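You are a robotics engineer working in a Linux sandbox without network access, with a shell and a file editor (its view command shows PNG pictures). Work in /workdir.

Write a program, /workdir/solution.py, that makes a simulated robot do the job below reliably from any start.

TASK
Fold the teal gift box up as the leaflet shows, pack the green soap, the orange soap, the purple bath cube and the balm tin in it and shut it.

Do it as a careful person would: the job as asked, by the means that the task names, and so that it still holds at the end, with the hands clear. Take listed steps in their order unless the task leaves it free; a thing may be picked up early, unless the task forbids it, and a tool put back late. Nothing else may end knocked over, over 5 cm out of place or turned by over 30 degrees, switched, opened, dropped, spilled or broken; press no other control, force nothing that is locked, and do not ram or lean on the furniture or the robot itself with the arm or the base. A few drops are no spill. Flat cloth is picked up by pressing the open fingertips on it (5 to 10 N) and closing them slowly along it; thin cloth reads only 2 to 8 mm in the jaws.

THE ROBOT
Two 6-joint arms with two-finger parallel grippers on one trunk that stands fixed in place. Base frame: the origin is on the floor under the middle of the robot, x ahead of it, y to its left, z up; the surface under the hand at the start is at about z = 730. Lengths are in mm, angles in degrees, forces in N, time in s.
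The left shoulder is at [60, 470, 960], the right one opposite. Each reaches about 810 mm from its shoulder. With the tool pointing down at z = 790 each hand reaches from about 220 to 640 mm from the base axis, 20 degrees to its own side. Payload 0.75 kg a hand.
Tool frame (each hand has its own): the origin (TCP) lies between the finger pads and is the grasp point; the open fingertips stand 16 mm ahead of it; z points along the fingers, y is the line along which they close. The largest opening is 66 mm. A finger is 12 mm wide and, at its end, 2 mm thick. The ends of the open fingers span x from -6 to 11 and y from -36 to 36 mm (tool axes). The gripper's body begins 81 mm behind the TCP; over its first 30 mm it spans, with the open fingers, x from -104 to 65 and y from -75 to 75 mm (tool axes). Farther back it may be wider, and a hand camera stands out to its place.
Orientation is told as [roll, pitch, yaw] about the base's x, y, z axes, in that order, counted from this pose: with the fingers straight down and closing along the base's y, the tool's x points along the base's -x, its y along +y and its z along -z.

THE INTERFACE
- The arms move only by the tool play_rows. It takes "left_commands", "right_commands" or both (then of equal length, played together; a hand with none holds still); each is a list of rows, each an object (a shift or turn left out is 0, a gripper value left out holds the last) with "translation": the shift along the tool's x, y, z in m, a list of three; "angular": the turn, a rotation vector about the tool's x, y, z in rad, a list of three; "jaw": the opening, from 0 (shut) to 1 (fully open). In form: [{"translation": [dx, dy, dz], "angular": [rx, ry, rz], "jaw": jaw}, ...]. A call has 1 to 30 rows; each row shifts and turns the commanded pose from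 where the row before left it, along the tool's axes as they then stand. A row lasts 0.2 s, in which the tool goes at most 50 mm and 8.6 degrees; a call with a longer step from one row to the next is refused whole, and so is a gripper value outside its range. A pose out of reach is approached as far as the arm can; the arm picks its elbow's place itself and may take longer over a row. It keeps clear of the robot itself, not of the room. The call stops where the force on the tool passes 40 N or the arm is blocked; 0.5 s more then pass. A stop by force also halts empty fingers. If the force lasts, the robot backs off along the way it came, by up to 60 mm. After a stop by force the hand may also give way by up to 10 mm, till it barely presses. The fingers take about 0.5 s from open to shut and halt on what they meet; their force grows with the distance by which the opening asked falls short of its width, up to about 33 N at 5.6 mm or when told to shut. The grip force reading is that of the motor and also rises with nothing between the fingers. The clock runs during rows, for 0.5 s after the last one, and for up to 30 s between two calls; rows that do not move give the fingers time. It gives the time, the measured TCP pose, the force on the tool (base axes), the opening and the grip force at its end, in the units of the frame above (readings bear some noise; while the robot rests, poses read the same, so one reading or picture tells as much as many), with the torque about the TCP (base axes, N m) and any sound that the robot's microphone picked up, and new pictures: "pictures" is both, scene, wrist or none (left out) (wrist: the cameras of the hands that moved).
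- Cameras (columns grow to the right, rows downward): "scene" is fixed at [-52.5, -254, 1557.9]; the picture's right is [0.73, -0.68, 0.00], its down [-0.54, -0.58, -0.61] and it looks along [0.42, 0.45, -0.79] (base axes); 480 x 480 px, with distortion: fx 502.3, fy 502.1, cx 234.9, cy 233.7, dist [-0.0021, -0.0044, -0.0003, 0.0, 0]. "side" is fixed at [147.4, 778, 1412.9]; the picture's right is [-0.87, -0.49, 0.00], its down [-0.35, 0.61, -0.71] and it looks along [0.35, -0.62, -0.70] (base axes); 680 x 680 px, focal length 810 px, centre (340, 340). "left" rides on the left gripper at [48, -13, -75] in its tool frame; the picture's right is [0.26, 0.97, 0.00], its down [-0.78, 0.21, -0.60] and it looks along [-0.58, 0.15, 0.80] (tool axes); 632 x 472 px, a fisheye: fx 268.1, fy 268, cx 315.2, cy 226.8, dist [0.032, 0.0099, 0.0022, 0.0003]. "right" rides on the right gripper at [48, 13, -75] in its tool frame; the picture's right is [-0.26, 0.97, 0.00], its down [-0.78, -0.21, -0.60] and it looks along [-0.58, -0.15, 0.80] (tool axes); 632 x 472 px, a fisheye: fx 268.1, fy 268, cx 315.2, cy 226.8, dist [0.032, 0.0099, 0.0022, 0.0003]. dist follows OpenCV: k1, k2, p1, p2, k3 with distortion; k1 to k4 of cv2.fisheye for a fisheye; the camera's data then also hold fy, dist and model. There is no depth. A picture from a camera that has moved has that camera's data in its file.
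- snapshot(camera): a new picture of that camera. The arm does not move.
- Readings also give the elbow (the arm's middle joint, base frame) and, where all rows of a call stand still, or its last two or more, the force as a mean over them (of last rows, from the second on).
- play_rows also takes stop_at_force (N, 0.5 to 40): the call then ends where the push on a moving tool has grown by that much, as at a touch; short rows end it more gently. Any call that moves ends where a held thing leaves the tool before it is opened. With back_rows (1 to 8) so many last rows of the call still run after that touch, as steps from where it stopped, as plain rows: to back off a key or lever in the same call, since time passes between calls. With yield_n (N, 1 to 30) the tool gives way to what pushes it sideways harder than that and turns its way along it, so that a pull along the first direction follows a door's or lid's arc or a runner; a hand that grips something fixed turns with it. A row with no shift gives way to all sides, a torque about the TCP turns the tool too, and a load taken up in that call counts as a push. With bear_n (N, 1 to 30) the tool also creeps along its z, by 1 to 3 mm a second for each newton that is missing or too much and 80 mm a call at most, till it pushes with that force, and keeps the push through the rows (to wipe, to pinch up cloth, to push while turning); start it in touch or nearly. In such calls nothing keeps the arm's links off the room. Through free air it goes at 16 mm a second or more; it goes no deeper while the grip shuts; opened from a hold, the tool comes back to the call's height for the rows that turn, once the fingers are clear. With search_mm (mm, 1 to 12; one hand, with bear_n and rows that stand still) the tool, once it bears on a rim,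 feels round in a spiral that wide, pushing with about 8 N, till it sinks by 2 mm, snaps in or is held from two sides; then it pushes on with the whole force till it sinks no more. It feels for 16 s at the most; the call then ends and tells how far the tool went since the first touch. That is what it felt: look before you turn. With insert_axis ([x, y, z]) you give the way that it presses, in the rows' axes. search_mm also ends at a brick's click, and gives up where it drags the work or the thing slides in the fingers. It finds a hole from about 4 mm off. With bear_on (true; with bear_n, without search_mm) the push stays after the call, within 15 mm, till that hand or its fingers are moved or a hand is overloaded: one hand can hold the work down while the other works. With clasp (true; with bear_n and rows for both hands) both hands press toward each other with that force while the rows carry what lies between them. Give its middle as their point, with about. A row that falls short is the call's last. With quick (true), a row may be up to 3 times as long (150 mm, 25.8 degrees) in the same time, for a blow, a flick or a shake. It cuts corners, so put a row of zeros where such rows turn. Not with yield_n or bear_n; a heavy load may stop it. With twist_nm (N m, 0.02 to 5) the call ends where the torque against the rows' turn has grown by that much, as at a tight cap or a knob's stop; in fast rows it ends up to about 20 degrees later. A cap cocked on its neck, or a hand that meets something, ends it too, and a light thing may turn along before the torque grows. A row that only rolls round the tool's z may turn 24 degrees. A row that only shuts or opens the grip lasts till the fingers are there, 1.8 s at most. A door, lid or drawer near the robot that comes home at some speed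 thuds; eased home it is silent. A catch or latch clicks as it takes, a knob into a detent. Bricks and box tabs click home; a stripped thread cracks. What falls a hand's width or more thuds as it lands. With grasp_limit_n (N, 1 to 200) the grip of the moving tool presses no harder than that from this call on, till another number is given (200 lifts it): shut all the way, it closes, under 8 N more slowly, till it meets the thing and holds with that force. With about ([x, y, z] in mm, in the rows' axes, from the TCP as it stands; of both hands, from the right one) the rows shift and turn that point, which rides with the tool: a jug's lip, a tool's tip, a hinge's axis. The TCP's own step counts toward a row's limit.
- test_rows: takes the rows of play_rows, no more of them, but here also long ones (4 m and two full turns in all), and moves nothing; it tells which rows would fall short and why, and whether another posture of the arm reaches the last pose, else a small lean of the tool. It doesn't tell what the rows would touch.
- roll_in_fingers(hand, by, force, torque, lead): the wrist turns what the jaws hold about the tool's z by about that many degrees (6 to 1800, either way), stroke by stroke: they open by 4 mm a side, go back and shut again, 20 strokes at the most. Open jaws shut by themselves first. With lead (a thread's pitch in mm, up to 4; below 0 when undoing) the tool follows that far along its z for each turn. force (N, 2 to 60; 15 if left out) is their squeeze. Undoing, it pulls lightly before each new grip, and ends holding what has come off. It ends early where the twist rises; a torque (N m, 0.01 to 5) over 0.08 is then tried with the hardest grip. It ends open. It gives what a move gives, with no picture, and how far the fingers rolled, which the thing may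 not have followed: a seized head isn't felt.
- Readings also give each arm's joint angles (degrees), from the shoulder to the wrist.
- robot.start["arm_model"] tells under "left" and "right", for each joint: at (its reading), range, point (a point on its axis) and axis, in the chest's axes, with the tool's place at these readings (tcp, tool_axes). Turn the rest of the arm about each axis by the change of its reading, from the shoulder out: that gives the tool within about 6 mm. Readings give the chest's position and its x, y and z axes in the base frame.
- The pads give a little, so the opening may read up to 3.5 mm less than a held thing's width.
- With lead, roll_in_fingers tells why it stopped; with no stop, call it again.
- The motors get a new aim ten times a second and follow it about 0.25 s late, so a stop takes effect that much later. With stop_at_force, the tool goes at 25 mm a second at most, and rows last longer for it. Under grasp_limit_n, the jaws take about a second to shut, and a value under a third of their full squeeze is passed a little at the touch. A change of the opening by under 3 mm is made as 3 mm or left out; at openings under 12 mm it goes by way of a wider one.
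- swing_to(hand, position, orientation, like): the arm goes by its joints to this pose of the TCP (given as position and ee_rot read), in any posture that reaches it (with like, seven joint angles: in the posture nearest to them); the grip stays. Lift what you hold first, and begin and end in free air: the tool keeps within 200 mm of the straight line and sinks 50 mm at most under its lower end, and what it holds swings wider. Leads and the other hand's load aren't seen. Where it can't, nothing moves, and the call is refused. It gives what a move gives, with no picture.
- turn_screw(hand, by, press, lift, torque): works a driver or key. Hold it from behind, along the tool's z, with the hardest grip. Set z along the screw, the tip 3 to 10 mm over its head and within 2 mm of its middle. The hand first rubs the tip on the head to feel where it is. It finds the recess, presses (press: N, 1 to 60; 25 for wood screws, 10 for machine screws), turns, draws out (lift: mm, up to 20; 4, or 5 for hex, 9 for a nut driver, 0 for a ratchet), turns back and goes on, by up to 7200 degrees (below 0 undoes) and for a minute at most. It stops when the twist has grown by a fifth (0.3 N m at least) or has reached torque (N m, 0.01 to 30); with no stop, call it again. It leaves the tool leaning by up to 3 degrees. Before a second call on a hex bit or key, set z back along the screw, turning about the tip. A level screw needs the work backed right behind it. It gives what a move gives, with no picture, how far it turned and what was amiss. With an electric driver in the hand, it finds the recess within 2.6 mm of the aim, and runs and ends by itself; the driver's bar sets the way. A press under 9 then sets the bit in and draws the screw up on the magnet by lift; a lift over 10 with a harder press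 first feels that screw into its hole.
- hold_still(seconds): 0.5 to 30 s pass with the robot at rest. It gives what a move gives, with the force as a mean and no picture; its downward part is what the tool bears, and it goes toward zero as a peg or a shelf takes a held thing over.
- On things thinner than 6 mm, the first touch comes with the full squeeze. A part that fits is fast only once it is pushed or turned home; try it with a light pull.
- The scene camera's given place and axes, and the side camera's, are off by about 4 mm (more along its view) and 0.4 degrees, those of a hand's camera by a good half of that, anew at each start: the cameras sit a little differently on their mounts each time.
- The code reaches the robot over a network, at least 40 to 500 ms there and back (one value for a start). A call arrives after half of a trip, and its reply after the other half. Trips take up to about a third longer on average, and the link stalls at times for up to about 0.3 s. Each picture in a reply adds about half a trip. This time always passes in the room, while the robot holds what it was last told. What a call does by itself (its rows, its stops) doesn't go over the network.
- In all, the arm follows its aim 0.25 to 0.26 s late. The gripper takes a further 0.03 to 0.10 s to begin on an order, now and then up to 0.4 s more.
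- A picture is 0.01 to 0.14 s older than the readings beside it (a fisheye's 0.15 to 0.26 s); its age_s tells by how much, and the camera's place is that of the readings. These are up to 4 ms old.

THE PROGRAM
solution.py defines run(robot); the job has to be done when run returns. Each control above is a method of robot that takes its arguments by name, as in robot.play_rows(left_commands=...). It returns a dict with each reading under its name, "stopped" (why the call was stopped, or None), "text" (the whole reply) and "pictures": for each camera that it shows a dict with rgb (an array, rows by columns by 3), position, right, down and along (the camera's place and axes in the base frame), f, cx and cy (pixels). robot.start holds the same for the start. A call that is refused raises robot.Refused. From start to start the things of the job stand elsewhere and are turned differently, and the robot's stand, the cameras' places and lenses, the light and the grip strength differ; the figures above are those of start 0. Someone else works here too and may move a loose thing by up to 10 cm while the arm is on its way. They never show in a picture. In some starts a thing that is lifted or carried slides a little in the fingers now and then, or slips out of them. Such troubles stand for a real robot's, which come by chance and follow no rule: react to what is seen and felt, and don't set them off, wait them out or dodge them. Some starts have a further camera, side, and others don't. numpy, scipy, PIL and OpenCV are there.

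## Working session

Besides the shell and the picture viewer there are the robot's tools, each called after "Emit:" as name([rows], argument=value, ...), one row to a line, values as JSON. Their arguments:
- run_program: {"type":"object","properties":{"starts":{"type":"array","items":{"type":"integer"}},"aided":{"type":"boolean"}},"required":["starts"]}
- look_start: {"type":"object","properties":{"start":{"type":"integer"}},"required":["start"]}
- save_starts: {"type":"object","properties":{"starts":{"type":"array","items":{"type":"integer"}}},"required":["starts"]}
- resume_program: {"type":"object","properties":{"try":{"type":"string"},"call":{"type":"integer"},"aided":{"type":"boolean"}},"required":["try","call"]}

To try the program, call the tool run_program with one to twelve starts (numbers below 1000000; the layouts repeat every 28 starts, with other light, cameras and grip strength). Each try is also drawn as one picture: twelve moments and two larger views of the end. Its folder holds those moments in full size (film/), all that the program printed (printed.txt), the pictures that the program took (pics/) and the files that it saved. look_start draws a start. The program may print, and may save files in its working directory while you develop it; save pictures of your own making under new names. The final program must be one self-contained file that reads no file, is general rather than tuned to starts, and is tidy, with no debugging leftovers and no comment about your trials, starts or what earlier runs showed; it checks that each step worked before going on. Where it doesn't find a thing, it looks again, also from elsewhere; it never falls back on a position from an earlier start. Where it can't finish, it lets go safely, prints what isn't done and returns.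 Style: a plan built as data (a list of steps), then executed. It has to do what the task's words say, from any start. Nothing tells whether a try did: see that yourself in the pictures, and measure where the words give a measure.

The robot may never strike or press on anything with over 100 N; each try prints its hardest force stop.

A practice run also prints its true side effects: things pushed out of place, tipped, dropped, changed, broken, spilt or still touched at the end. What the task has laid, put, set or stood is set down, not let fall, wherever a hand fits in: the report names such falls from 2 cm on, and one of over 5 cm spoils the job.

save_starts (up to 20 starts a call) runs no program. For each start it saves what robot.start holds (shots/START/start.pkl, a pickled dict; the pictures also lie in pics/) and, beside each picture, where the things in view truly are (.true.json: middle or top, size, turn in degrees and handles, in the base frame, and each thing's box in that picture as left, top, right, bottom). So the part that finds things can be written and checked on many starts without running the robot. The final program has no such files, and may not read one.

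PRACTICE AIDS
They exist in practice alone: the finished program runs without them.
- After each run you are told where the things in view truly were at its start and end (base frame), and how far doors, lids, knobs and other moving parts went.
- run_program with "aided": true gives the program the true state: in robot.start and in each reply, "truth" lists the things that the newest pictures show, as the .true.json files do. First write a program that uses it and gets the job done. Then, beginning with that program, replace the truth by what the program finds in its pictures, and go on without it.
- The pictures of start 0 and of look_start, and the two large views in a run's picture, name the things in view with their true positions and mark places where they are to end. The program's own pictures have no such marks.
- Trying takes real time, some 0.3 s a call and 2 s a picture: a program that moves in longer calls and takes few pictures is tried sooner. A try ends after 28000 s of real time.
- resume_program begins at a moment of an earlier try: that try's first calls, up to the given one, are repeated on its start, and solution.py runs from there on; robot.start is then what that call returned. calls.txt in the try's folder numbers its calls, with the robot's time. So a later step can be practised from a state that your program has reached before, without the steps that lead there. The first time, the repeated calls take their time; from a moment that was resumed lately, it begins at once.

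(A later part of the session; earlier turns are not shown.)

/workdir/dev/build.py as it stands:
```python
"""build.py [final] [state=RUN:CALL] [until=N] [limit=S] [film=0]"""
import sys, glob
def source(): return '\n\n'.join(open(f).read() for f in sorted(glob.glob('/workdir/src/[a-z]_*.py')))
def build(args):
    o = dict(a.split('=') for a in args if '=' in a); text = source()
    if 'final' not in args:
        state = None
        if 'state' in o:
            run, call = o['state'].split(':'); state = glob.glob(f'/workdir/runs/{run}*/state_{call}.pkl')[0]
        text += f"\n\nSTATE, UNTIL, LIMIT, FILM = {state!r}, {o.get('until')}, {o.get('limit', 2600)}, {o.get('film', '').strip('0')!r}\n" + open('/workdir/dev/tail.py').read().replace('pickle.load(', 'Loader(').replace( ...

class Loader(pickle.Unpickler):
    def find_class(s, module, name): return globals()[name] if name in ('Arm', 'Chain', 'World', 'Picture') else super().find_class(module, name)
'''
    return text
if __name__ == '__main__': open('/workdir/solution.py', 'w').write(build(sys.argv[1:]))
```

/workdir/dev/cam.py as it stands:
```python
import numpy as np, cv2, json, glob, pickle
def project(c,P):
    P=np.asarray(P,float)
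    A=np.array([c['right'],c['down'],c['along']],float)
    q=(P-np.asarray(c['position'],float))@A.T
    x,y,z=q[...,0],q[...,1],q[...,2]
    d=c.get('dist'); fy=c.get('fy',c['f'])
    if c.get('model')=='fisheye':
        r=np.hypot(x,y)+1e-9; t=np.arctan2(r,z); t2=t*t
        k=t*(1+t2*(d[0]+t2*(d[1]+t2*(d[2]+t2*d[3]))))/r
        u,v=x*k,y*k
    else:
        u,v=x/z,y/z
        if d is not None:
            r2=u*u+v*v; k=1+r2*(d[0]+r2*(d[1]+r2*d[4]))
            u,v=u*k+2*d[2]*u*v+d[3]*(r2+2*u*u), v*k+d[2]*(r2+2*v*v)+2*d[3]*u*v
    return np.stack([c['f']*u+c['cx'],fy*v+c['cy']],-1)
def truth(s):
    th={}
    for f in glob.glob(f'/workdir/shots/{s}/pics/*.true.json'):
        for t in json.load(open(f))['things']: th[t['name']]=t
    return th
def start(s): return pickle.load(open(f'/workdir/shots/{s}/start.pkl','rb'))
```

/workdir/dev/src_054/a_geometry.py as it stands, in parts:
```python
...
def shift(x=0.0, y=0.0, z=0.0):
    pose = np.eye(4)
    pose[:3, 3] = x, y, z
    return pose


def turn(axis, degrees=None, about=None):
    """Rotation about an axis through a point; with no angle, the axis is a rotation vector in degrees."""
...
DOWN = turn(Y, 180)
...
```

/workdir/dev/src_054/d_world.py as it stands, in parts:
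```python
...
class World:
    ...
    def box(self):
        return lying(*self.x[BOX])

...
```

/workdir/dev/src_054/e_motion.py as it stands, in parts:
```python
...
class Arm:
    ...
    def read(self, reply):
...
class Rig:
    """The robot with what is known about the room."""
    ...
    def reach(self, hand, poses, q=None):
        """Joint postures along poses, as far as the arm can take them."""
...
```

```bash
cd /workdir; python3 dev/tr.py 054_21 748 795; ls runs/054_start21/pics | tail -50 | head -60
```

```text
748 L app>park:894 16 [-8 249 202][0 0 -1] e[0 0 2] F[7 -2 0] w66.1
749 R hold_front>app 30 [-77 -96 96][-44 -14 166] e[-1 -1 -4] F[-5 -9 6] w66.1
750 R hold_front>app 2 [-78 -95 81][-44 -15 166] e[-2 0 -3] F[-1 -2 4] w66.1
751 look r tuck_flap>hold_front>approach 0.92 @343 180 1 moved[-0.3 -1.7 0.1] err[2.3 -0.3 0.5]
752 R shut_lid>tuck_flap>hold_front:1683 1 [-76 -77 63][-44 -14 165] e[0 0 -4] F[-4 -10 5] w31.9
753 film shut_lid>tuck_flap>hold_front:1683 wt=95 iw=84 ([341.0, 180.0, 731.0], 1.0, 0)
754 R tuck_flap>hold_front>settle 4 [-76 -66 52][-44 -14 165] e[0 -1 -3] F[-5 -10 5] w31.9
755 R tuck_flap>hold_front>settle 3 [-75 -65 54][-44 -14 166] e[1 0 -2] F[-4 -9 3] w31.9
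756 R shut_lid>tuck_flap>hold_front:1685 5 [-75 -56 46][-44 -14 166] e[1 0 1] F[-5 -10 6] w31.9
757 film shut_lid>tuck_flap>hold_front:1685 ([341.0, 180.0, 731.0], 1.0, 0)
758 R shut_lid>tuck_flap>hold_front:1686 3 [-75 -54 48][-44 -14 166] e[1 1 2] F[-2 -5 8] w14.8
759 film shut_lid>tuck_flap>hold_front:1686 ([343.0, 177.0, 731.0], -1.0, 0)
760 R shut_lid>tuck_flap>hold_front:1687 3 [-74 -53 48][-45 -14 166] e[2 2 2] F[1 -3 13] w14.8
761 film shut_lid>tuck_flap>hold_front:1687 ([343.0, 177.0, 731.0], -1.0, 0)
762 L shut_lid>tuck_flap>tr 16 [60 237 72][-50 1 0] e[-3 0 -2] F[-4 -1 4] w0.0
763 L shut_lid>tuck_flap:1749 5 [63 195 86][-50 0 0] e[0 1 0] F[10 3 -6] w0.0
764 film shut_lid>tuck_flap:1749 ([343.0, 177.0, 731.0], -2.0, 0)
765 L shut_lid>tuck_flap:1754 9 [63 104 138][-50 0 0] e[0 2 -2] F[-2 2 -6] w0.0
766 film shut_lid>tuck_flap:1754 bw=71 ([343.0, 177.0, 731.0], -2.0, 0)
767 L shut_lid>tuck_flap:1754 8 [63 38 134][-48 1 0] e[0 2 -1] F[-9 5 3] w0.0
768 film shut_lid>tuck_flap:1754 lid=14 ([343.0, 177.0, 731.0], -2.0, 0)
769 L shut_lid>tuck_flap:1754 8 [63 1 102][-44 0 0] e[0 0 -2] F[-8 6 4] w0.0
770 film shut_lid>tuck_flap:1754 lid=49 ([343.0, 176.0, 731.0], -2.0, 0)
771 L shut_lid>tuck_flap:1757 5 [64 -17 120][-44 0 0] e[1 2 -3] F[-1 2 -7] w57.7
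772 film shut_lid>tuck_flap:1757 lid=44 ([346.0, 172.0, 731.0], -5.0, 0)
773 L shut_lid>tuck_flap:1760 16 [62 -20 103][5 0 0] e[-1 -5 2] F[-9 7 2] w35.1
774 film shut_lid>tuck_flap:1760 lid=63 flap=108 ([342.0, 177.0, 731.0], -1.0, 0)
775 L shut_lid>tuck_flap:1761 6 [62 -28 84][19 0 0] e[-1 -4 1] F[-9 10 2] w34.8
776 film shut_lid>tuck_flap:1761 lid=75 ([341.0, 179.0, 731.0], 0.0, 0)
777 L shut_lid>tuck_flap:1762 5 [61 -32 65][31 0 0] e[-2 -3 0] F[-11 14 2] w34.8
778 film shut_lid>tuck_flap:1762 lid=85 ([340.0, 180.0, 731.0], 1.0, 0)
779 R tuck_flap>free_front>release 2 [-76 -54 44][-44 -14 166] e[0 1 -1] F[-3 -4 3] w24.9
780 R tuck_flap>free_front>withdraw 8 [-76 -91 120][-44 -14 166] e[0 0 1] F[0 1 -5] w24.1
781 L shut_lid>tuck_flap:1769 10 [63 -35 80][-19 0 0] e[0 1 -2] F[10 -9 -4] w46.4
782 film shut_lid>tuck_flap:1769 flap=94 ([345.0, 176.0, 731.0], -2.0, 0)
783 R shut_lid>tuck_flap>park:894 30 [-43 -468 202][0 0 -1] e[3 1 3] F[8 7 0] w65.5
784 L shut_lid>tuck_flap:1771 7 [63 -37 53][-4 0 0] e[0 3 -3] F[-11 11 4] w46.1
785 film shut_lid>tuck_flap:1771 lid=95 flap=84 ([346.0, 176.0, 731.0], -2.0, 0)
786 L shut_lid>withdraw 9 [64 -39 211][-4 0 0] e[1 0 -4] F[-2 0 -6] w46.4
788 film shut_lid>wait:861 ([346.0, 176.0, 731.0], -2.0, 0)
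789 L shut_lid>hover>tr 5 [48 -52 213][0 0 -1] e[0 0 -2] F[-9 11 -4] w66.1
791 L shut_lid>inspect>tr 7 [-31 -61 160][0 0 -1] e[1 1 1] F[8 -11 -1] w66.1
792 look l shut_lid>inspect 0.73 bw=88 lid=91/95 flap=88/84~3 @346 177 -1 moved[2.7 -2.4 -2.8] err[-0.1 1.3 0.7]
793 L shut_lid>inspect>tr 17 [-78 -29 160][0 0 -89] e[1 -1 1] F[4 -6 -2] w66.1
794 look l shut_lid>inspect 0.85 @347 176 -1 moved[1.5 -0.9 0.1] err[1.5 0.4 0.9]
794 ## end @347 176 -1
780_right.json
780_right.png
787_right.json
787_right.png
793_right.json
793_right.png
796_left.json
796_left.png
805_left.json
805_left.png
807_left.json
807_left.png
812_right.json
812_right.png
814_side.json
814_side.png
818_side.json
818_side.png
820_side.json
820_side.png
822_side.json
822_side.png
825_side.json
825_side.png
827_side.json
827_side.png
829_side.json
829_side.png
831_side.json
831_side.png
833_side.json
833_side.png
835_side.json
835_side.png
837_side.json
837_side.png
839_side.json
839_side.png
843_side.json
843_side.png
846_side.json
846_side.png
849_side.json
849_side.png
851_left.json
851_left.png
853_left.json
853_left.png
855_left.json
855_left.png
```

```bash
cd /workdir; python3 dev/tr.py 054_19 612 645; for s in 13 16 17 18 20 21; do grep -E 'raise_back' runs/054_start$s/trace.txt | grep -E 'hold_front|1707' | cut -c1-170 | sed 's/raise_back>//' | head -10; echo; done
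```

```text
612 L raise_back>make_room>carry:1239 10 [3 -40 36][0 0 90] e[0 -2 1] F[11 -11 -4] w0.7
613 L make_room>carry>release 2 [90 0 36][0 0 90] e[0 -3 2] F[8 -6 -5] w25.9
614 L make_room>carry>withdraw 6 [89 0 121][0 0 90] e[-1 -2 2] F[-1 1 -6] w25.9
615 L make_room>inspect>tr 6 [78 -13 160][0 0 90] e[-2 -1 1] F[-11 11 -2] w65.9
616 look l raise_back>make_room>inspect 0.87 @345 121 -0 moved[3.2 -1.7 0. ] err[3.1 -5.9 -0.1]
617 L app>park:894 20 [-14 307 200][0 -1 0] e[2 -2 1] F[9 -2 1] w65.9
618 R hold_front>app 16 [-53 -94 87][46 -1 0] e[2 1 3] F[-2 -2 2] w65.9
619 look r raise_back>hold_front>approach 0.69 @345 123 -0 moved[-0.4 1.6 -0. ] err[2.7 -4.3 -0.1]
620 R raise_back>hold_front:1683 1 [-55 -78 67][46 0 0] e[0 -2 0] F[-3 -8 4] w31.8
621 film raise_back>hold_front:1683 ([342.0, 127.0, 731.0], 0.0, 0)
622 R raise_back>hold_front>settle 4 [-55 -66 55][46 0 0] e[0 0 0] F[-3 -7 6] w31.8
623 R raise_back>hold_front:1685 5 [-55 -55 46][46 0 0] e[0 0 0] F[-5 -8 5] w31.8
624 film raise_back>hold_front:1685 ([342.0, 127.0, 731.0], 0.0, 0)
625 R raise_back>hold_front:1686 3 [-54 -54 46][46 0 0] e[1 1 0] F[0 1 3] w13.3 !! r3 held thing left
626 film raise_back>hold_front:1686 ([343.0, 146.0, 769.0], 0.0, 34)
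627 R raise_back>hold_front:1686 2 [-55 -55 47][46 0 0] e[0 1 1] F[4 9 1] w13.3
628 film raise_back>hold_front:1686 ([343.0, 137.0, 742.0], 0.0, 11)
629 R raise_back>hold_front:1687 3 [-56 -58 44][45 0 0] e[-1 -3 -2] F[2 4 2] w12.9
630 film raise_back>hold_front:1687 ([344.0, 163.0, 731.0], 0.0, 0)
631 L raise_back>app 19 [90 216 71][0 42 90] e[2 0 3] F[2 -1 4] w40.0
632 look l raise_back>approach 0.47 LOST @345 123 -0 moved[0. 0. 0.] err[0.7 -40.3 -0.1]
633 L raise_back>settle 5 [88 198 46][0 42 90] e[1 1 0] F[-2 2 4] w40.0
634 L raise_back:1708 4 [86 183 30][0 42 90] e[-1 0 0] F[-7 1 5] w40.0
635 film raise_back:1708 ([344.0, 163.0, 731.0], 0.0, 0)
636 L raise_back>grip_card 4 [87 183 29][0 42 89] e[0 0 -1] F[-3 0 4] w0.7
637 L raise_back:1714 7 [87 152 88][0 16 90] e[0 1 1] F[-2 0 -7] w0.7
638 film raise_back:1714 bw=5 lid=7 ([346.0, 152.0, 745.0], 1.0, 14)
639 L raise_back:1714 7 [89 101 122][0 -11 90] e[2 4 1] F[-7 10 1] w0.7
640 film raise_back:1714 ([345.0, 140.0, 749.0], -2.0, 15)
641 L raise_back:1714 7 [89 34 125][-1 -37 90] e[2 2 1] F[-13 18 0] w0.7
642 film raise_back:1714 lid=3 rlw=78 ([337.0, 132.0, 748.0], -12.0, 12)
644 L raise_back:1716 7 [88 120 114][0 -1 90] e[1 0 2] F[10 -8 -3] w0.7
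645 film raise_back:1716 rlw=82 ([342.0, 151.0, 747.0], -5.0, 9)
602 t1242    look r hold_front>approach:1107 0.80  rbe=86 lbe=87 flap=55 rlw=94 llw=92 @341 118 -0 moved[1.3 1.7 0.1] err[ 8.3 -2.3 -0.4]
603 t1244 R hold_front:1683 1 [-56 -77  68][46  0  0] e[-1 -1  1] F[-4 -8  4] w31.6
604 t1244    film hold_front:1683 rbe=85 ([333.0, 120.0, 731.0], 0.0, 0)
605 t1246 R hold_front>settle:940 4 [-55 -65  55][46  0  0] e[0 0 0] F[-3 -9  6] w31.6
606 t1247 R hold_front:1685 5 [-55 -55  47][46  0  0] e[0 0 1] F[-5 -9  4] w31.6
607 t1247    film hold_front:1685  ([333.0, 120.0, 731.0], 0.0, 0)
608 t1249 R hold_front:1686 3 [-55 -55  45][46  0  0] e[ 0  0 -1] F[-1 -5  6] w14.8
609 t1249    film hold_front:1686  ([333.0, 122.0, 732.0], 0.0, 1)
610 t1250 R hold_front:1687 3 [-55 -56  44][45  0  0] e[ 0  0 -2] F[ 0 -2 11] w15.3
611 t1250    film hold_front:1687  ([333.0, 122.0, 733.0], 0.0, 2)

596 t1262    look r hold_front>approach:1107 0.64  rbe=86 lbe=87 flap=54 rlw=94 llw=95 @346 124 0 moved[4.4 1.5 0.6] err[-0.9  3.8  1.1]
597 t1263 R hold_front:1683 1 [-54 -78  66][46  0  0] e[ 1 -1 -1] F[-5 -9  4] w31.9
598 t1263    film hold_front:1683 rbe=85 iw=92 ([347.0, 120.0, 731.0], -1.0, 0)
599 t1265 R hold_front>settle:940 4 [-55 -65  55][46  0  0] e[ 0  1 -1] F[-5 -9  4] w31.9
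600 t1267 R hold_front:1685 5 [-55 -55  46][46  0  0] e[0 0 0] F[-5 -9  5] w31.9
601 t1267    film hold_front:1685 rbe=85 iw=92 ([347.0, 120.0, 731.0], -1.0, 0)
602 t1269 R hold_front:1686 3 [-53 -53  46][46  0  0] e[2 2 0] F[0 0 3] w17.1
603 t1269    film hold_front:1686 rbe=85 iw=92 ([347.0, 124.0, 731.0], -1.0, 0)
604 t1271 R hold_front:1687 3 [-53 -53  46][46  0  0] e[2 2 0] F[ 1  1 10] w14.2
605 t1271    film hold_front:1687 rbe=85 iw=92 ([347.0, 124.0, 732.0], -1.0, 1)

486 t951    look r hold_front>approach:1107 0.72  rbe=85 lbe=86 flap=55 rlw=94 llw=92 @344 117 0 moved[3.1 1.7 0.7] err[ 2.9 -0.8  0.1]
487 t953 R hold_front:1683 1 [-55 -75  69][46  0  0] e[0 2 2] F[-5 -9  4] w32.0
488 t953    film hold_front:1683 rbe=85 ([341.0, 118.0, 731.0], 0.0, 0)
489 t955 R hold_front>settle:940 4 [-54 -64  56][46  0  0] e[1 1 1] F[ -5 -10   4] w32.0
490 t956 R hold_front:1685 5 [-54 -55  47][46  0  0] e[0 0 2] F[-5 -8  5] w32.0
491 t956    film hold_front:1685 rbe=85 ([341.0, 118.0, 731.0], 0.0, 0)
492 t958 R hold_front:1686 3 [-55 -55  45][46  0  0] e[ 0  0 -1] F[-6 -8  6] w14.7
493 t958    film hold_front:1686 rbe=85 ([342.0, 120.0, 734.0], -1.0, 3)
494 t960 R hold_front:1687 3 [-55 -54  45][46  0  0] e[ 0  1 -1] F[ 0  0 11] w14.7
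495 t960    film hold_front:1687 rbe=85 ([342.0, 120.0, 734.0], 0.0, 3)

514 t1061    look r hold_front>approach:1107 0.76  rbe=87 lbe=86 flap=55 rlw=95 llw=91 @343 118 0 moved[1.7 2.2 0.3] err[ 5.8 -0.8 -0.8]
515 t1062 R hold_front:1683 1 [-55 -79  66][46  0  0] e[ 0 -3  0] F[-4 -7  4] w32.0
516 t1062    film hold_front:1683  ([337.0, 119.0, 731.0], 1.0, 0)
517 t1064 R hold_front>settle:940 4 [-55 -67  55][46  0  0] e[ 0 -2 -1] F[-4 -8  5] w32.0
518 t1066 R hold_front:1685 5 [-55 -56  45][46  0  0] e[ 0 -1 -1] F[-4 -8  5] w32.0
519 t1066    film hold_front:1685  ([337.0, 119.0, 731.0], 1.0, 0)
520 t1068 R hold_front:1686 3 [-55 -56  43][46  0  0] e[ 0  0 -3] F[-2 -6  6] w16.7
521 t1068    film hold_front:1686  ([338.0, 121.0, 733.0], 0.0, 2)
522 t1070 R hold_front:1687 3 [-55 -55  43][46  0  0] e[ 0  0 -3] F[ 1  0 12] w15.6
523 t1070    film hold_front:1687  ([339.0, 122.0, 735.0], 0.0, 3)

556 t1130    look r hold_front>approach:1107 0.75  rbe=86 lbe=87 flap=54 rlw=92 llw=87 @338 116 -1 moved[ 1.5  2.3 -0.1] err[ 1.9 -1.8 -0.6]
557 t1132 R hold_front:1683 1 [-57 -79  67][46  0  0] e[-2 -2  1] F[-4 -7  5] w31.6
558 t1132    film hold_front:1683 rbe=85 ([336.0, 118.0, 731.0], 0.0, 0)
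559 t1134 R hold_front>settle:940 4 [-57 -67  56][46  0  0] e[-2 -1  1] F[-4 -8  5] w31.6
560 t1136 R hold_front:1685 5 [-56 -55  47][46  0  0] e[-1  0  1] F[-3 -9  5] w31.6
561 t1136    film hold_front:1685 rbe=85 ([336.0, 118.0, 731.0], 0.0, 0)
562 t1137 R hold_front:1686 3 [-56 -55  44][46  0  0] e[-1  0 -2] F[-3 -7  6] w14.5
563 t1137    film hold_front:1686 rbe=85 ([337.0, 120.0, 734.0], -1.0, 3)
564 t1139 R hold_front:1687 3 [-56 -55  44][46  0  0] e[-1  0 -2] F[-1 -4 12] w14.5
565 t1139    film hold_front:1687 rbe=85 ([337.0, 121.0, 735.0], -1.0, 3)

586 t1136    look r hold_front>approach:1107 0.79  rbe=87 lbe=86 flap=54 rlw=93 llw=97 @345 118 1 moved[3.7 1.8 0.5] err[2.8 2.3 0.6]
587 t1137 R hold_front:1683 1 [-54 -79  66][46  0  0] e[ 1 -2 -1] F[-6 -8  3] w31.9
588 t1137    film hold_front:1683 rbe=86 lbe=86 wt=95 iw=84 ([342.0, 116.0, 731.0], 0.0, 0)
589 t1139 R hold_front>settle:940 4 [-55 -66  56][46  0  0] e[ 0 -1  0] F[-4 -9  5] w31.9
590 t1140 R hold_front:1685 5 [-56 -55  45][46  0  0] e[-1  0 -1] F[-4 -9  5] w31.9
591 t1140    film hold_front:1685 rbe=86 lbe=86 wt=95 iw=84 ([342.0, 116.0, 731.0], 0.0, 0)
592 t1142 R hold_front:1686 3 [-56 -55  43][46  0  0] e[-1  0 -3] F[-3 -5  7] w15.1
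593 t1142    film hold_front:1686 rbe=86 lbe=86 wt=95 iw=84 ([342.0, 118.0, 732.0], 0.0, 1)
594 t1144 R hold_front:1687 3 [-55 -55  43][46  0  0] e[ 0  1 -3] F[ 2  2 10] w14.2
595 t1144    film hold_front:1687 rbe=86 lbe=86 wt=95 iw=84 ([343.0, 121.0, 737.0], -1.0, 6)
```

```bash
cd /workdir; ls dev; sed -n '/^def hold_front/,/^def press_lid/p' dev/src_053/h_folding.py | head -120; grep -n 'def ' dev/src_053/h_folding.py | tail -12
```

```text
__pycache__
all.sh
base.py
build.py
calib.py
cam.py
draw.py
ed.py
exp.py
exp_cal.py
exp_lever.py
fitcal.py
kin.py
levers.py
lib.py
mock.py
model.py
old
over.py
pr.sh
rig.py
sheet.py
src_043
src_050
src_053
src_054
src_old
tail.py
tops.py
tr.py
why.py
zones.py
def hold_front(rig):
    """The right hand holds the box down by the top of its front wall, with its camera turned out of the left hand's way."""
    def place(yaw, lean):
        pose = tool(0, 0, 0, yaw, lean, -46)
        corners = apply(pose, list(product((-4.8, 4.8), (-2.7, 2.7), [0])))
        return shift(*vec(-75, -57, 54) - corners[corners[:, 2].argmin()] * (0, 1, 1)) @ pose

    options = {(yaw, lean): cost + 10 * lean for yaw, cost in ((167, 0), (205, 0), (90, 60), (230, 60)) for lean in (3, 10, 17)}
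    choice = rig.easiest(RIGHT, options, lambda option: [
        rig.world.box() @ shift(*way) @ place(*option) for way in ((0, 0, 42), (0, 0, 0), (0, -36, 38))])
    hold(rig, RIGHT, place(*choice), 10)


def raise_back(rig):
    """Swings the back wall and the lid upright by a wing; they stay about half way up."""
    world = rig.world

    def at(angle, out=0.0):
        return world.box() @ turn(X, angle, 59.6 * Y) @ tool(87.3, 183, 30, 90, 0, 42 + angle / 9) @ shift(z=-out)

    make_room(rig, "packing")
    park(rig, LEFT)
    hold_front(rig)
    start = world.angle("back wall")
    approach(rig, LEFT, lambda: at(start, 50), 40, 110 + 2 * start)
    rig.settle(LEFT, lambda: at(start, 22))
    rig.move(LEFT, at(start), step=8, hold=1)
    grip_card(rig, LEFT, 12)
    world.attempt("back wall", 36, 14)
    world.doubt(2, "lid", "right lid wing")
    world.loosen(3, 1.5)
    rig.follow(LEFT, [at(a) for a in steps(start, 89, 5)], hold=1)
    rig.wait(4)
    rig.follow(LEFT, [at(a) for a in steps(89, 48, 6)])
    rig.release(LEFT, 26)
    rig.move(LEFT, at(48, 55))
    rig.withdraw(RIGHT)
    inspect(rig)


def astride(rig, lid, roll, opening):
    """The rear fingertip on the lid, LID_SPAN from its end; the jaws rolled forward from the lid's plane."""
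    point = vec(LID_PLACE, 59.6, 53.9) + polar(LENGTH["lid"] - LID_SPAN, 90 + lid) + polar(CARD / 2, lid)
    return rig.world.box() @ shift(*point) @ turn(X, lid + roll - 90) @ shift(y=-opening / 2) @ DOWN


def tuck_flap(rig):
    """Pushes the lid over from behind, folds its flap under between the fingers and leads that in behind the front wall."""
    world = rig.world

    def behind(back, lid, off=0.0):
        """The shut tips on the lid's back."""
        slope = back + lid
        point = (vec(LID_PLACE, 59.6, 0) + polar(53.9, back) + polar(np.interp(slope, (50, 80, 140), (105, 90, 77)), slope)
                 + polar(np.interp(slope, (40, 90, 140), (14, 3, 1)) + off, slope - 90))
        return world.box() @ tool(*point, 0, 0, np.interp(slope, (90, 140), (50, 44)))

    def folding(flap):
        """Roll and opening that put the front fingertip on the flap at this angle."""
        _, along, under = LID_SPAN * Y + CARD / 2 * Z + polar(27, flap) + polar(CARD / 2, flap - 90)
        return np.degrees(np.arctan2(under, along)), np.hypot(along, under)

    park(rig, RIGHT)
    make_room(rig, "shutting")
    park(rig, LEFT)
    hold_front(rig)
    back, lid = min(world.angle("back wall"), 90), min(world.angle("lid"), 50)
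    rig.travel(LEFT, shift(*35 * world.box()[:3, 1]) @ behind(back, lid, 14), world.height() + 60, jaw=0)
    rig.move(LEFT, behind(back, lid), step=10)
    for panel, angle, spread in zip(LID, (55, 45, 45), (15, 18, 15)):
        world.expect(panel, angle, spread)
    world.loosen(4, 2)
    rig.follow(LEFT, [behind(a, lid) for a in steps(back, 90, 5)] + [behind(90, a) for a in steps(lid, 50, 5)], hold=1)
    widths = [14, 28, 42, 58]
    rig.follow(LEFT, [astride(rig, 50, -4, w) for w in widths], jaw=widths, hold=1)
    rolls, widths = zip((2, 58), (8, 58), (14, 58), *map(folding, steps(37, 115, 7)))
    rig.follow(LEFT, [astride(rig, 50, r, w) for r, w in zip(rolls, widths)], jaw=widths, hold=1)
    roll, width = rolls[-1], widths[-1]
    rig.follow(LEFT, [astride(rig, a, roll, width) for a in steps(50, 73, 3)], hold=1)
    rig.check_place(LEFT, 11)
    rig.withdraw(RIGHT, 50)
    rig.follow(LEFT, [astride(rig, 73, r, width + 12) for r in steps(roll, -4, 6)], jaw=width + 12, hold=1)
    park(rig, RIGHT)
    rig.follow(LEFT, [astride(rig, a, -4, width + 12) for a in steps(73, 90, 3)], push=-3 * Z, hold=2)


def press_lid(rig):
317:def press_tabs(rig):
345:def fold_front(rig):
367:def hold_front(rig):
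369:    def place(yaw, lean):
380:def raise_back(rig):
384:    def at(angle, out=0.0):
407:def astride(rig, lid, roll, opening):
413:def tuck_flap(rig):
417:    def behind(back, lid, off=0.0):
424:    def folding(flap):
453:def press_lid(rig):
460:def shut_lid(rig):
```

```bash
cd /workdir; cat dev/lib.py dev/mock.py dev/exp.py dev/ed.py; cat dev/all.sh
```

```text
"""the dev build in one namespace, for offline use"""
import sys, glob
sys.path.insert(0, '/workdir/dev')
from build import build
open('/tmp/built.py', 'w').write(build(['film=0']))
exec(compile(open('/tmp/built.py').read(), '/tmp/built.py', 'exec'), globals())
def load(path): return Loader(open(path, 'rb')).load()
def rundir(run): return sorted(glob.glob(f'/workdir/runs/{run}*'))[-1]
_files = {}
def picture_of(run, s, hide=True):
    import json
    if run not in _files: _files[run] = [(f[:-4] + 'png', json.load(open(f))) for f in sorted(glob.glob(rundir(run) + '/pics/*.json'), key=lambda f: int(f.split('/')[-1].split('_')[0])) if f.endswith(('left.json', 'right.json'))]
    name = min(_files[run], key=lambda e: norm(vec(*e[1]['position']) - s['data']['position']) + norm(vec(*e[1]['along']) - s['data']['along']) + abs(e[1].get('age_s', 0) - s['data']['age_s']))[0]
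    d = dict(s['data']); d['rgb'] = cv2.imread(name)[..., ::-1]
    p = Picture(d); p.name = name
    if hide: p.hide_fingers(s['mount'], s['width'])
    return p
def parts(hand,w):
    sy=-1 if hand=='left' else 1
    B=dict(rail=((-36,28),(-77,77),(92,128)),block=((-124,-36),(-25,25),(110,160)),stalk=((20,63),(sy*13-16,sy*13+16),(82,112)),body=((-33,33),(-33,33),(128,240)))
    for s in(1,-1):
        for h0,h1 in((0,6),(6,14),(14,24),(24,36),(36,50),(50,66),(66,92)):
            h=min((h0+h1)/2,66); B[f'f{s}_{h0}']=((-4.8-.35*h,4.8+.21*h),tuple(sorted((s*w/2,s*(w/2+2.7+.4*h)))),(h0,h1))
    return B
_clouds={}
def cloud(hand,w,gap=6):
    key=hand,round(w),gap
    if key not in _clouds:
        P=[];N=[]
        for n,b in parts(hand,round(w)).items():
            g=np.stack(np.meshgrid(*[np.linspace(a,c,int((c-a)/gap)+2) for a,c in b],indexing='ij'),-1); m=np.ones(g.shape[:3],bool); m[1:-1,1:-1,1:-1]=0
            P.append(g[m]*(1,1,-1)); N+=[n]*m.sum()
        _clouds[key]=np.vstack(P),np.array(N)
    return _clouds[key]
def hands(TL,wl,TR,wr,gap=6):
    P,N=cloud('left',wl,gap); P=apply(inverse(TR)@TL,P)*(1,1,-1); best=(1e9,)
    for n,b in parts('right',wr).items():
        b=np.array(b,float); d=np.maximum(b[:,0]-P,P-b[:,1]); d=norm(np.maximum(d,0))+np.minimum(d.max(1),0); best=min(best,(round(d.min()),str(N[d.argmin()]),n))
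    return best
def angles_of(**k):
    inv={v:n for n,v in SHORT.items()}; a=np.zeros(14)
    for s,v in k.items(): a[INDEX[inv[s]]-1]=v
    return a
def card(hand,T,w,angles,skip=(),hmin=14,gap=6):
    P,N=cloud(hand,w,gap); k=-P[:,2]>=hmin; P=apply(T,P[k]); N=N[k]; res=[(round(P[:,2].min()),str(N[P[:,2].argmin()]),'table')]
    for i,M in enumerate(placed_panels(np.eye(4),angles)):
        if SHORT[NAMES[i]] in skip: continue
        Q=apply(inverse(M),P); o=np.maximum((Q[:,:2]@BOUNDS[i,:,:2].T+BOUNDS[i,:,2]).max(1),0); d=np.hypot(o,Q[:,2]); res.append((round(d.min()),str(N[d.argmin()]),SHORT[NAMES[i]]))
    return sorted(res)[:3]
"""kinematic stand-in for crash tests: python3 dev/mock.py [-c] START..."""
import sys; sys.path.insert(0,'/workdir/dev')
exec(open('/workdir/dev/lib.py').read())
from cam import start, truth
CHECK='-c' in sys.argv
class Mock:
    class Refused(Exception): pass
    def __init__(s,n):
        s.start=start(n); s.truth=truth(n); s.t=0; s.near={}; s.packs=[]
        s.arm={h:Arm(h,s.start) for h in HANDS}; s.T={h:a.reading@inverse(TIP) for h,a in s.arm.items()}; s.q={h:a.q for h,a in s.arm.items()}; s.w={h:66. for h in HANDS}
    def reply(s):
        l={'stopped':None,'time':s.t,'text':'','pictures':{}}
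        for h in HANDS:
            T=s.T[h]; q=np.zeros(7); q[JOINTS]=s.q[h]
            l.update({h+'_position':T[:3,3],h+'_ee_rot':Rotation.from_matrix(T[:3,:3]@DOWN[:3,:3]).as_euler('xyz',degrees=True),h+'_joint angles':q,h+'_width':s.w[h],h+'_grip_force':0,h+'_torque':[0,0,0],h+'_contact_force':[0,0,0]})
        return l
    def play_rows(s,**k):
        st=[]; f=sys._getframe()
        while f: st.append(f); f=f.f_back
        names=[f.f_code.co_name for f in st]; g=[f for f in st if f.f_code.co_name=='call'][0].f_locals['self']
        for h in HANDS:
            rows=k.get(h+'_commands') or []; assert len(rows)<=30
            for r in rows:
                t=np.array(r.get('translation',(0,0,0)))*1000; a=np.degrees(r.get('angular',(0,0,0))); assert norm(t)<=50 and norm(a)<=8.6
                s.T[h]=s.T[h]@shift(*t)@turn(a); s.q[h],e=s.arm[h].chain.solve(s.T[h]@TIP,s.q[h]); s.t+=.2
                if 'jaw' in r:
                    s.w[h]=r['jaw']*66
                    if r['jaw']==0 and h==RIGHT and 'roll_over' in names: s.w[h]=6
                    if r['jaw']==0 and 'pack' in names: s.w[h]=st[names.index('pack')].f_locals['held']-1
                    if 'pack' in names and 'release' in names and r['jaw']<1:
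                        v=st[names.index('pack')].f_locals; P=g.world.box()@np.eye(4)@inverse(g.world.box())@v['target']@v['setting']@inverse(v['grip']); s.truth[v['item']]=dict(centre=P[:3,3],yaw=np.degrees(np.arctan2(P[1,0],P[0,0])))
                        s.packs.append(f"{h[0]}{np.degrees(np.arccos(-v['grip'][2,2])):.0f}"+('x' if v['held']>40 else '')+('T' if not in_box(g,v['target'][:2,3]) else '>' if norm((v['target']-slot(g,SLOTS[v['item']]))[:3,3])>3 else ''))
                if CHECK:
                    tips={n:s.T[n]@TIP for n in HANDS}; out=[]
                    if norm(tips[LEFT][:3,3]-tips[RIGHT][:3,3])<330: out.append(hands(tips[LEFT],s.w[LEFT],tips[RIGHT],s.w[RIGHT],12))
                    if tips[h][2,3]<TABLE+230 and g.clearance is not None: out+=card(h,inverse(g.world.box())@tips[h],s.w[h],g.world.x[ANGLES],hmin=0 if 'cross' in names else 45,gap=12)[:1]
                    for o in out:
                        if o[0]<(12 if 'cross' in names or o[2] not in list(SHORT.values())+['table'] else 4):
                            key=(h[0],'>'.join(n for n in names[::-1] if n not in PLUMBING|{'play_rows','<module>'})[-45:],o[2]); s.near[key]=min(s.near.get(key,(99,)),o[:2])
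        s.t+=.6; l=s.reply()
        if 'press_tabs' in names and LEFT+'_commands' in k and g.arms[LEFT].push[2]<-15: l['heard']='click, click'
        return l
    def hold_still(s,seconds): s.t+=seconds; return s.reply()
    def snapshot(s,camera):
        d=dict(s.start['pictures'][camera]); s.t+=.7
        if camera in HANDS:
            C=s.T[camera]@TIP@s.arm[camera].given_mount; d.update(position=C[:3,3],right=C[:3,0],down=C[:3,1],along=C[:3,2],rgb=d['rgb']*0)
        return {'pictures':{camera:d},'time':s.t}
def observe(w,hand,*a):
    w.looks[hand]+=1
    for n in NAMES[1:]: w.expect(n,w.angle(n),.5)
    w.cov[BOX,BOX]=np.eye(3); return 1.
STIFFNESS=STIFFNESS*1e6; FRICTION=FRICTION*0; Arm.sag=lambda s,q:np.zeros(6); World.observe=observe; time.sleep=lambda t:0
def fit_item(views,item,near,floor,reach=30):
    t=m.truth[item]; return (1.,vec(*(t['centre'][:2] if floor<770 else near),t['yaw']))
def find_item(views,item,near=None): return 1.,vec(*m.truth[item]['centre'][:2])
def g_end(tr): return tr[-2].split('@')[-1]
if __name__=='__main__':
  for n in [int(a) for a in sys.argv[1:] if a[0]!='-']:
    os.makedirs(f'/tmp/mock/{n}',exist_ok=True); os.chdir(f'/tmp/mock/{n}'); m=Mock(n); t0=time.time(); print(n,end=' ')
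    Dev.save=Dev.dump=lambda s:0
    run(m); tr=open('trace.txt').read().split('\n'); print('   t',round(m.t),'cpu',round(time.time()-t0),'strokes',sum('##' in l for l in tr),'carries',sum('carry' in l and 'release' in l for l in tr),*m.packs,'@',g_end(tr),flush=True)
    for l in tr:
        if 'FAILED' in l: print('   ',l[:230])
    for k,v in m.near.items(): print('    near',k,v)
import sys; sys.path.insert(0,'/workdir/dev')
from build import build
open('/workdir/solution.py','w').write(build(sys.argv[2:])+open(f'/workdir/dev/exp_{sys.argv[1]}.py').read())
import glob
def path(k): return glob.glob(f'/workdir/src/{k}_*.py')[0] if len(k)==1 else k
def sub(f,a,b,n=1):
    f=path(f); s=open(f).read(); assert s.count(a)>=1,(f,a); assert n==0 or s.count(a)==1,('ambiguous',f,a); open(f,'w').write(s.replace(a,b))
def redo(f,name,text):
    """replace a top-level function or a method"""
    import re
    f=path(f); s=open(f).read(); m=re.search(rf'^( *)def {name}\(',s,re.M); ind=m[1]
    e=re.search(rf'\n\n+(?={ind}(def|class) |[^ \n])',s[m.end():]); end=m.end()+e.start() if e else len(s)-1
    open(f,'w').write(s[:m.start()]+text.strip('\n')+s[end:])
#!/bin/bash
cd /workdir; export OMP_NUM_THREADS=1; (python3 dev/mock.py $1 $(seq 0 13) > /tmp/a.txt 2>&1 &  sleep 1; python3 dev/mock.py $1 $(seq 14 27) > /tmp/b.txt 2>&1; wait)
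cat /tmp/a.txt /tmp/b.txt | sed -E 's/^ +[0-9]+ t[0-9]+ /    /' | grep -E "^[0-9]|FAILED|cpu|Error" | uniq -c | sed -E 's/^ +1 //; s/The box is folded, packed and shut./OK/' | awk '{ if ($1=="t") printf " %s\n",$0; else if ($2=="OK") printf "%s",$0; else print }' | cut -c1-190
grep -h near /tmp/a.txt /tmp/b.txt | sed -E 's/\((-?[0-9]+), .*/\1/' | awk '{k=$2$3$4; if(!(k in m)||$5<m[k])m[k]=$5; c[k]++} END{for(k in m)print k,m[k],c[k]}' | sort
```

```bash
cd /workdir; cat dev/over.py; python3 dev/over.py 054_19 619; cp /tmp/o.png /tmp/o19.png; python3 dev/over.py 054_18 514; python3 -c "
import cv2,numpy as np
a=cv2.imread('/tmp/o19.png');b=cv2.imread('/tmp/o.png');cv2.imwrite('/tmp/o2.png',np.hstack([a,b]))"
```

```text
"""over.py RUN_START call [call...] : prior (red) and posterior (yellow) outlines on the pictures -> /tmp/o.png"""
import sys; exec(open('/workdir/dev/lib.py').read())
def rd(key): r, s = key.split('_'); return f'{r}_start{s}'
run = rd(sys.argv[1])
def rundir(run): return glob.glob(f'/workdir/runs/{run}')[0]
chains, seen = load(rundir(run) + '/seen.pkl'); out = []
for c in map(int, sys.argv[2:]):
    s = [s for s in seen if s['call'] == c][0]; p = picture_of(run, s); im = p.rgb[..., ::-1].astype(np.uint8).copy()
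    for x, col in ((s['x'], (0, 0, 255)), (s.get('post'), (0, 255, 255))):
        if x is None: continue
        w = World(chains); w.x = x.copy(); cam = w.tip(s['hand'], s['q']) @ s['mount']; k, px, n, free = w.outline(p, cam)
        for (u, v), f in zip(px, free): cv2.circle(im, (int(u), int(v)), 2 if f else 1, col, -1)
    cv2.putText(im, str(c), (10, 30), 0, 1, (255, 255, 255), 2); out.append(im)
while len(out) % 2 and len(out) > 1: out.append(out[0] * 0)
cv2.imwrite('/tmp/o.png', np.vstack([np.hstack(out[i:i + 2]) for i in range(0, len(out), 2)]))
```

View /tmp/o2.png

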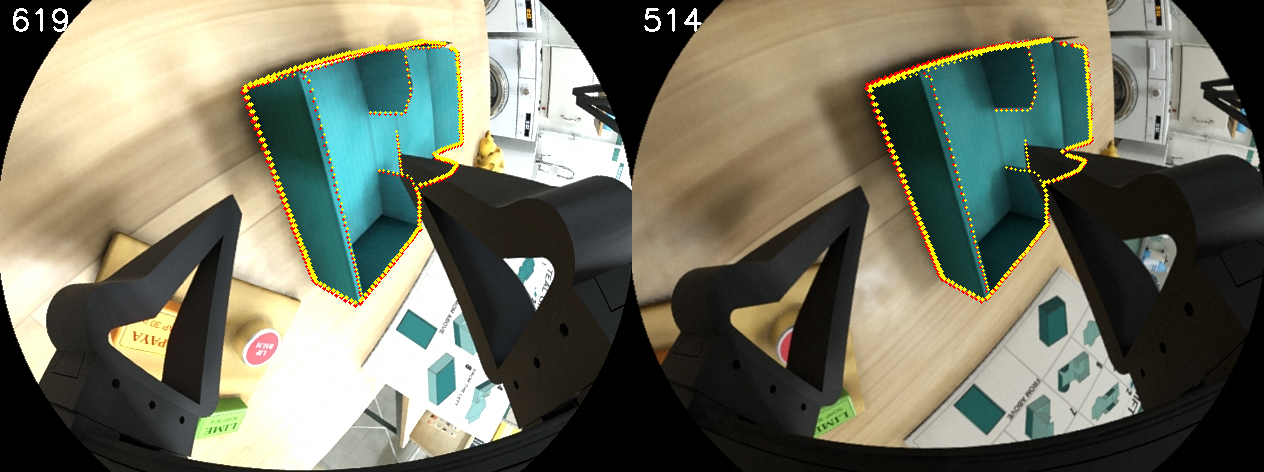

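```bash
cd /workdir; cat dev/sheet.py; ls runs/054_start19/pics | grep png | sort -n | tail -42 | head -22 | tr '\n' ' '; grep -n "snapshot\|play_rows" runs/054_start19/calls.txt | sed -n 618,632p | cut -c1-100
```

```text
import sys,glob,cv2,numpy as np,json
sys.path.insert(0,'/workdir/dev')
from cam import project
# sheet.py run cam first last [cols] [x y z half]
run=sorted(glob.glob(f'/workdir/runs/{sys.argv[1]}*'))[-1]; cams=sys.argv[2].split(','); a,b=int(sys.argv[3]),int(sys.argv[4]); cols=int(sys.argv[5]) if len(sys.argv)>5 else 4
W=1600//cols; out=[]
for f in sorted(glob.glob(run+'/pics/*.png')):
    n,c=f.split('/')[-1][:-4].split('_')
    if c not in cams or not a<=int(n)<=b: continue
    im=cv2.imread(f)
    if c in('left','right'): im=im[::-1,::-1][:,40:-40]
    elif len(sys.argv)>6:
        cd=json.load(open(f[:-4]+'.json')); P=np.array(sys.argv[6:9],float); u=project(cd,P); r=int(float(sys.argv[9])*cd['f']/np.linalg.norm(P-cd['position']))
        im=cv2.getRectSubPix(im,(2*r,int(1.6*r)),(float(u[0]),float(u[1])))
    im=cv2.resize(im,(W,int(W*.8)),interpolation=cv2.INTER_CUBIC if im.shape[1]<W else cv2.INTER_AREA); cv2.putText(im,n,(4,18),0,.6,(0,0,255),2); out.append(im)
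while len(out)%cols: out.append(out[0]*0)
cv2.imwrite('/tmp/m0.png',np.vstack([np.hstack(out[i:i+cols]) for i in range(0,len(out),cols)])); print(run,len(out))
738_left.png 741_left.png 743_left.png 745_left.png 747_left.png 749_left.png 758_left.png 760_left.png 762_left.png 764_left.png 766_left.png 769_right.png 771_side.png 775_side.png 777_side.png 779_side.png 784_left.png 786_left.png 788_left.png 790_left.png 792_left.png 794_left.png 631:631 1259.8 s play_rows
632:632 1260.2 s snapshot
633:633 1262.1 s play_rows
634:634 1263.5 s play_rows
635:635 1263.7 s snapshot
636:636 1267.0 s play_rows
637:637 1269.0 s play_rows
638:638 1269.2 s snapshot
639:639 1271.3 s play_rows
640:640 1271.4 s snapshot
641:641 1273.6 s play_rows
642:642 1273.7 s snapshot
644:644 1280.4 s play_rows
645:645 1280.5 s snapshot
646:646 1281.9 s play_rows
```

```bash
cd /workdir; ls runs/054_start19/pics | grep png | sort -n | awk -F_ '$1>630 && $1<720' | tr '\n' ' '
```

```text
638_left.png 641_left.png 643_left.png 646_left.png 655_left.png 657_left.png 659_left.png 661_left.png 663_left.png 674_left.png 678_right.png 680_side.png 683_side.png 685_side.png 687_side.png 689_side.png 691_left.png 694_side.png 697_side.png 699_side.png 701_side.png 704_side.png 707_side.png 712_left.png 714_left.png 716_left.png 719_left.png 
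```

```bash
cd /workdir; python3 dev/sheet.py 054_start19 side 680 690 3 345 100 770 130
```

```text
/workdir/runs/054_start19 6
```

View /tmp/m0.png

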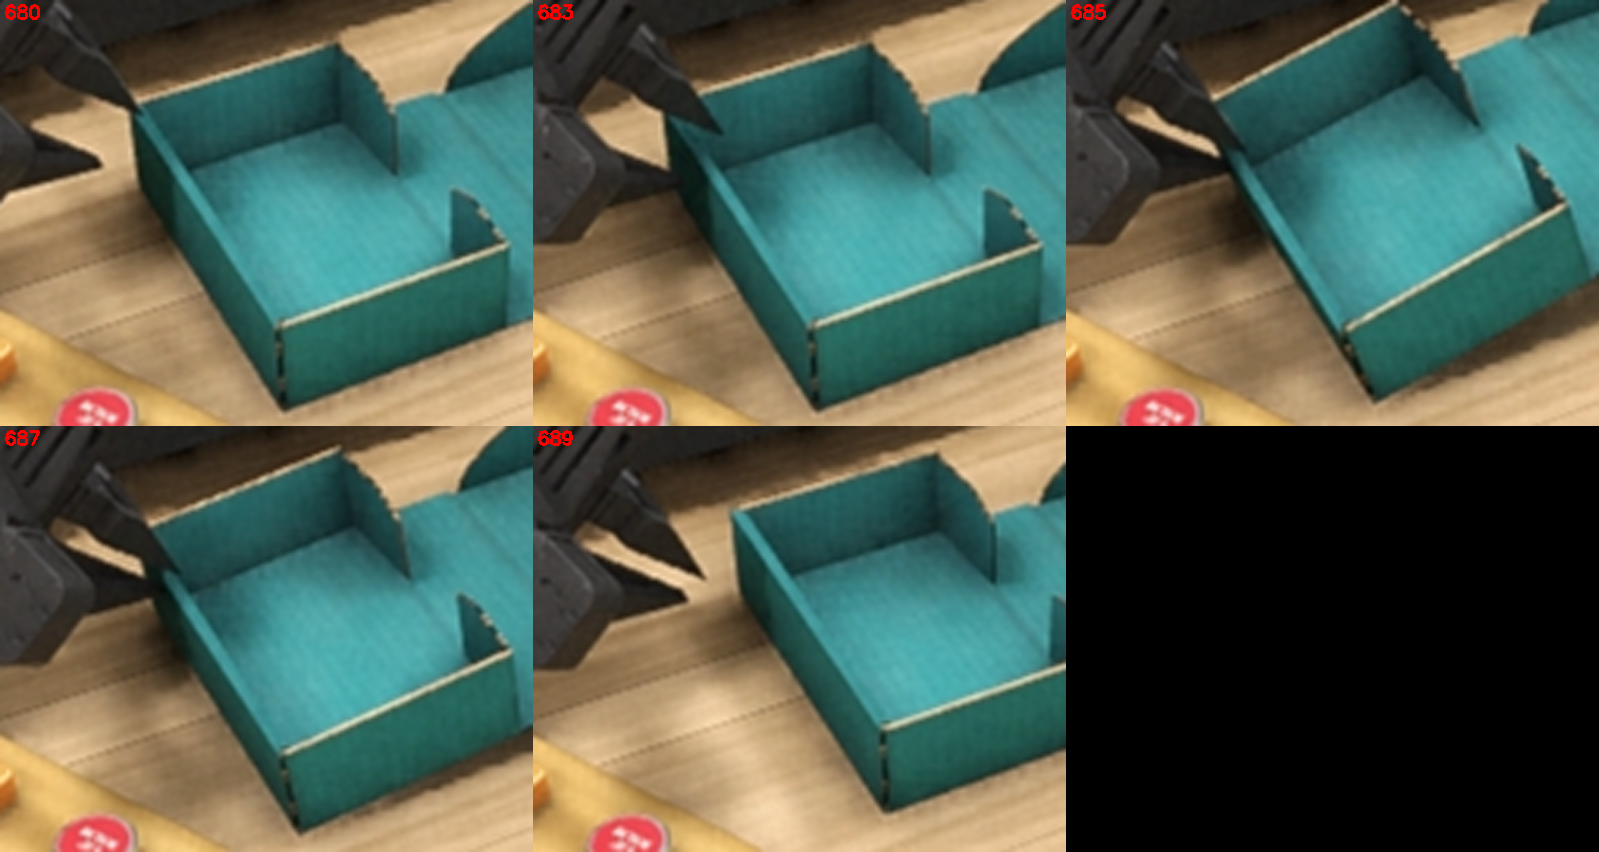

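```bash
cd /workdir; cat > /tmp/t1.py <<'E'
exec(open('/workdir/dev/lib.py').read())
from cam import start
class R:
    def __init__(s,n): s.start=start(n)
for n in (0,3,7,12,18,22):
    g=Rig(R(n)); print(n, g.arms[RIGHT].chain.shoulder)
    for st in ((340,115),(342,185),(360,205),(325,168)):
        g.world.x[:3]=*st,0
        out=[]
        for yaw in (0,90):
          for roll in (55,62,68):
            P=[g.world.box()@shift(-25,-45,56)@turn(X,roll)@turn(Z,yaw)@DOWN@shift(z=-b) for b in (50,0)]
            f=g.reach(RIGHT,P); out.append(f'{yaw}/{roll}:'+(str(f[-1].round().astype(int)) if len(f)==2 and n==0 else str(round(min(map(g.arms[RIGHT].chain.margin,f)))) if len(f)==2 else 'X'))
        print('  ',st,*out)
E
OMP_NUM_THREADS=1 python3 /tmp/t1.py
```

```text
0 [  60.  -469.9  960. ]
   (340, 115) 0/55:[ 55  43  96 105  30 -39] 0/62:[ 53  45  98 119  37 -54] 0/68:[ 53  48  99 126  44 -61] 90/55:[  55   43   96  105   29 -129] 90/62:[  54   45   98  119   36 -143] 90/68:[  53   47   99  127   44 -151]
   (342, 185) 0/55:[ 59  52  77  89  25 -18] 0/62:[ 58  53  80 110  30 -39] 0/68:[ 58  55  82 122  36 -51] 90/55:[  59   51   77   89   25 -108] 90/62:[  59   52   81  110   29 -129] 90/68:[  58   54   82  122   35 -141]
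   (360, 205) 0/55:[58 56 67 78 26 -6] 0/62:[ 58  57  71 101  29 -29] 0/68:[ 57  59  73 115  34 -43] 90/55:[ 59  56  68  78  26 -96] 90/62:[  58   57   71  101   28 -119] 90/68:[  57   58   73  115   33 -133]
   (325, 168) 0/55:[ 60  48  85  99  25 -28] 0/62:[ 59  50  88 117  31 -47] 0/68:[ 58  52  89 127  38 -57] 90/55:[  60   48   85   99   24 -118] 90/62:[  59   49   88  118   31 -137] 90/68:[  59   51   89  128   38 -147]
3 [  60.  -469.9  960.1]
   (340, 115) 0/55:20 0/62:25 0/68:22 90/55:19 90/62:25 90/68:21
   (342, 185) 0/55:15 0/62:17 0/68:15 90/55:15 90/62:18 90/68:16
   (360, 205) 0/55:14 0/62:13 0/68:11 90/55:14 90/62:13 90/68:12
   (325, 168) 0/55:15 0/62:20 0/68:18 90/55:14 90/62:21 90/68:19
7 [  60.  -469.9  959.8]
   (340, 115) 0/55:20 0/62:25 0/68:22 90/55:19 90/62:25 90/68:21
   (342, 185) 0/55:15 0/62:17 0/68:15 90/55:15 90/62:18 90/68:16
   (360, 205) 0/55:14 0/62:13 0/68:11 90/55:14 90/62:13 90/68:12
   (325, 168) 0/55:15 0/62:20 0/68:18 90/55:14 90/62:21 90/68:19
12 [  60.  -470.2  960. ]
   (340, 115) 0/55:20 0/62:25 0/68:22 90/55:19 90/62:25 90/68:21
   (342, 185) 0/55:15 0/62:17 0/68:15 90/55:15 90/62:18 90/68:16
   (360, 205) 0/55:14 0/62:13 0/68:11 90/55:14 90/62:13 90/68:12
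   (325, 168) 0/55:15 0/62:20 0/68:18 90/55:14 90/62:21 90/68:19
18 [  59.9 -470.1  959.8]
   (340, 115) 0/55:20 0/62:25 0/68:22 90/55:19 90/62:25 90/68:21
   (342, 185) 0/55:15 0/62:17 0/68:15 90/55:15 90/62:18 90/68:16
   (360, 205) 0/55:14 0/62:13 0/68:11 90/55:14 90/62:13 90/68:12
   (325, 168) 0/55:15 0/62:20 0/68:18 90/55:14 90/62:21 90/68:19
22 [  60.  -469.9  960. ]
   (340, 115) 0/55:20 0/62:25 0/68:22 90/55:19 90/62:25 90/68:21
   (342, 185) 0/55:15 0/62:17 0/68:15 90/55:15 90/62:18 90/68:16
   (360, 205) 0/55:14 0/62:13 0/68:11 90/55:14 90/62:13 90/68:12
   (325, 168) 0/55:15 0/62:20 0/68:18 90/55:14 90/62:21 90/68:19
```

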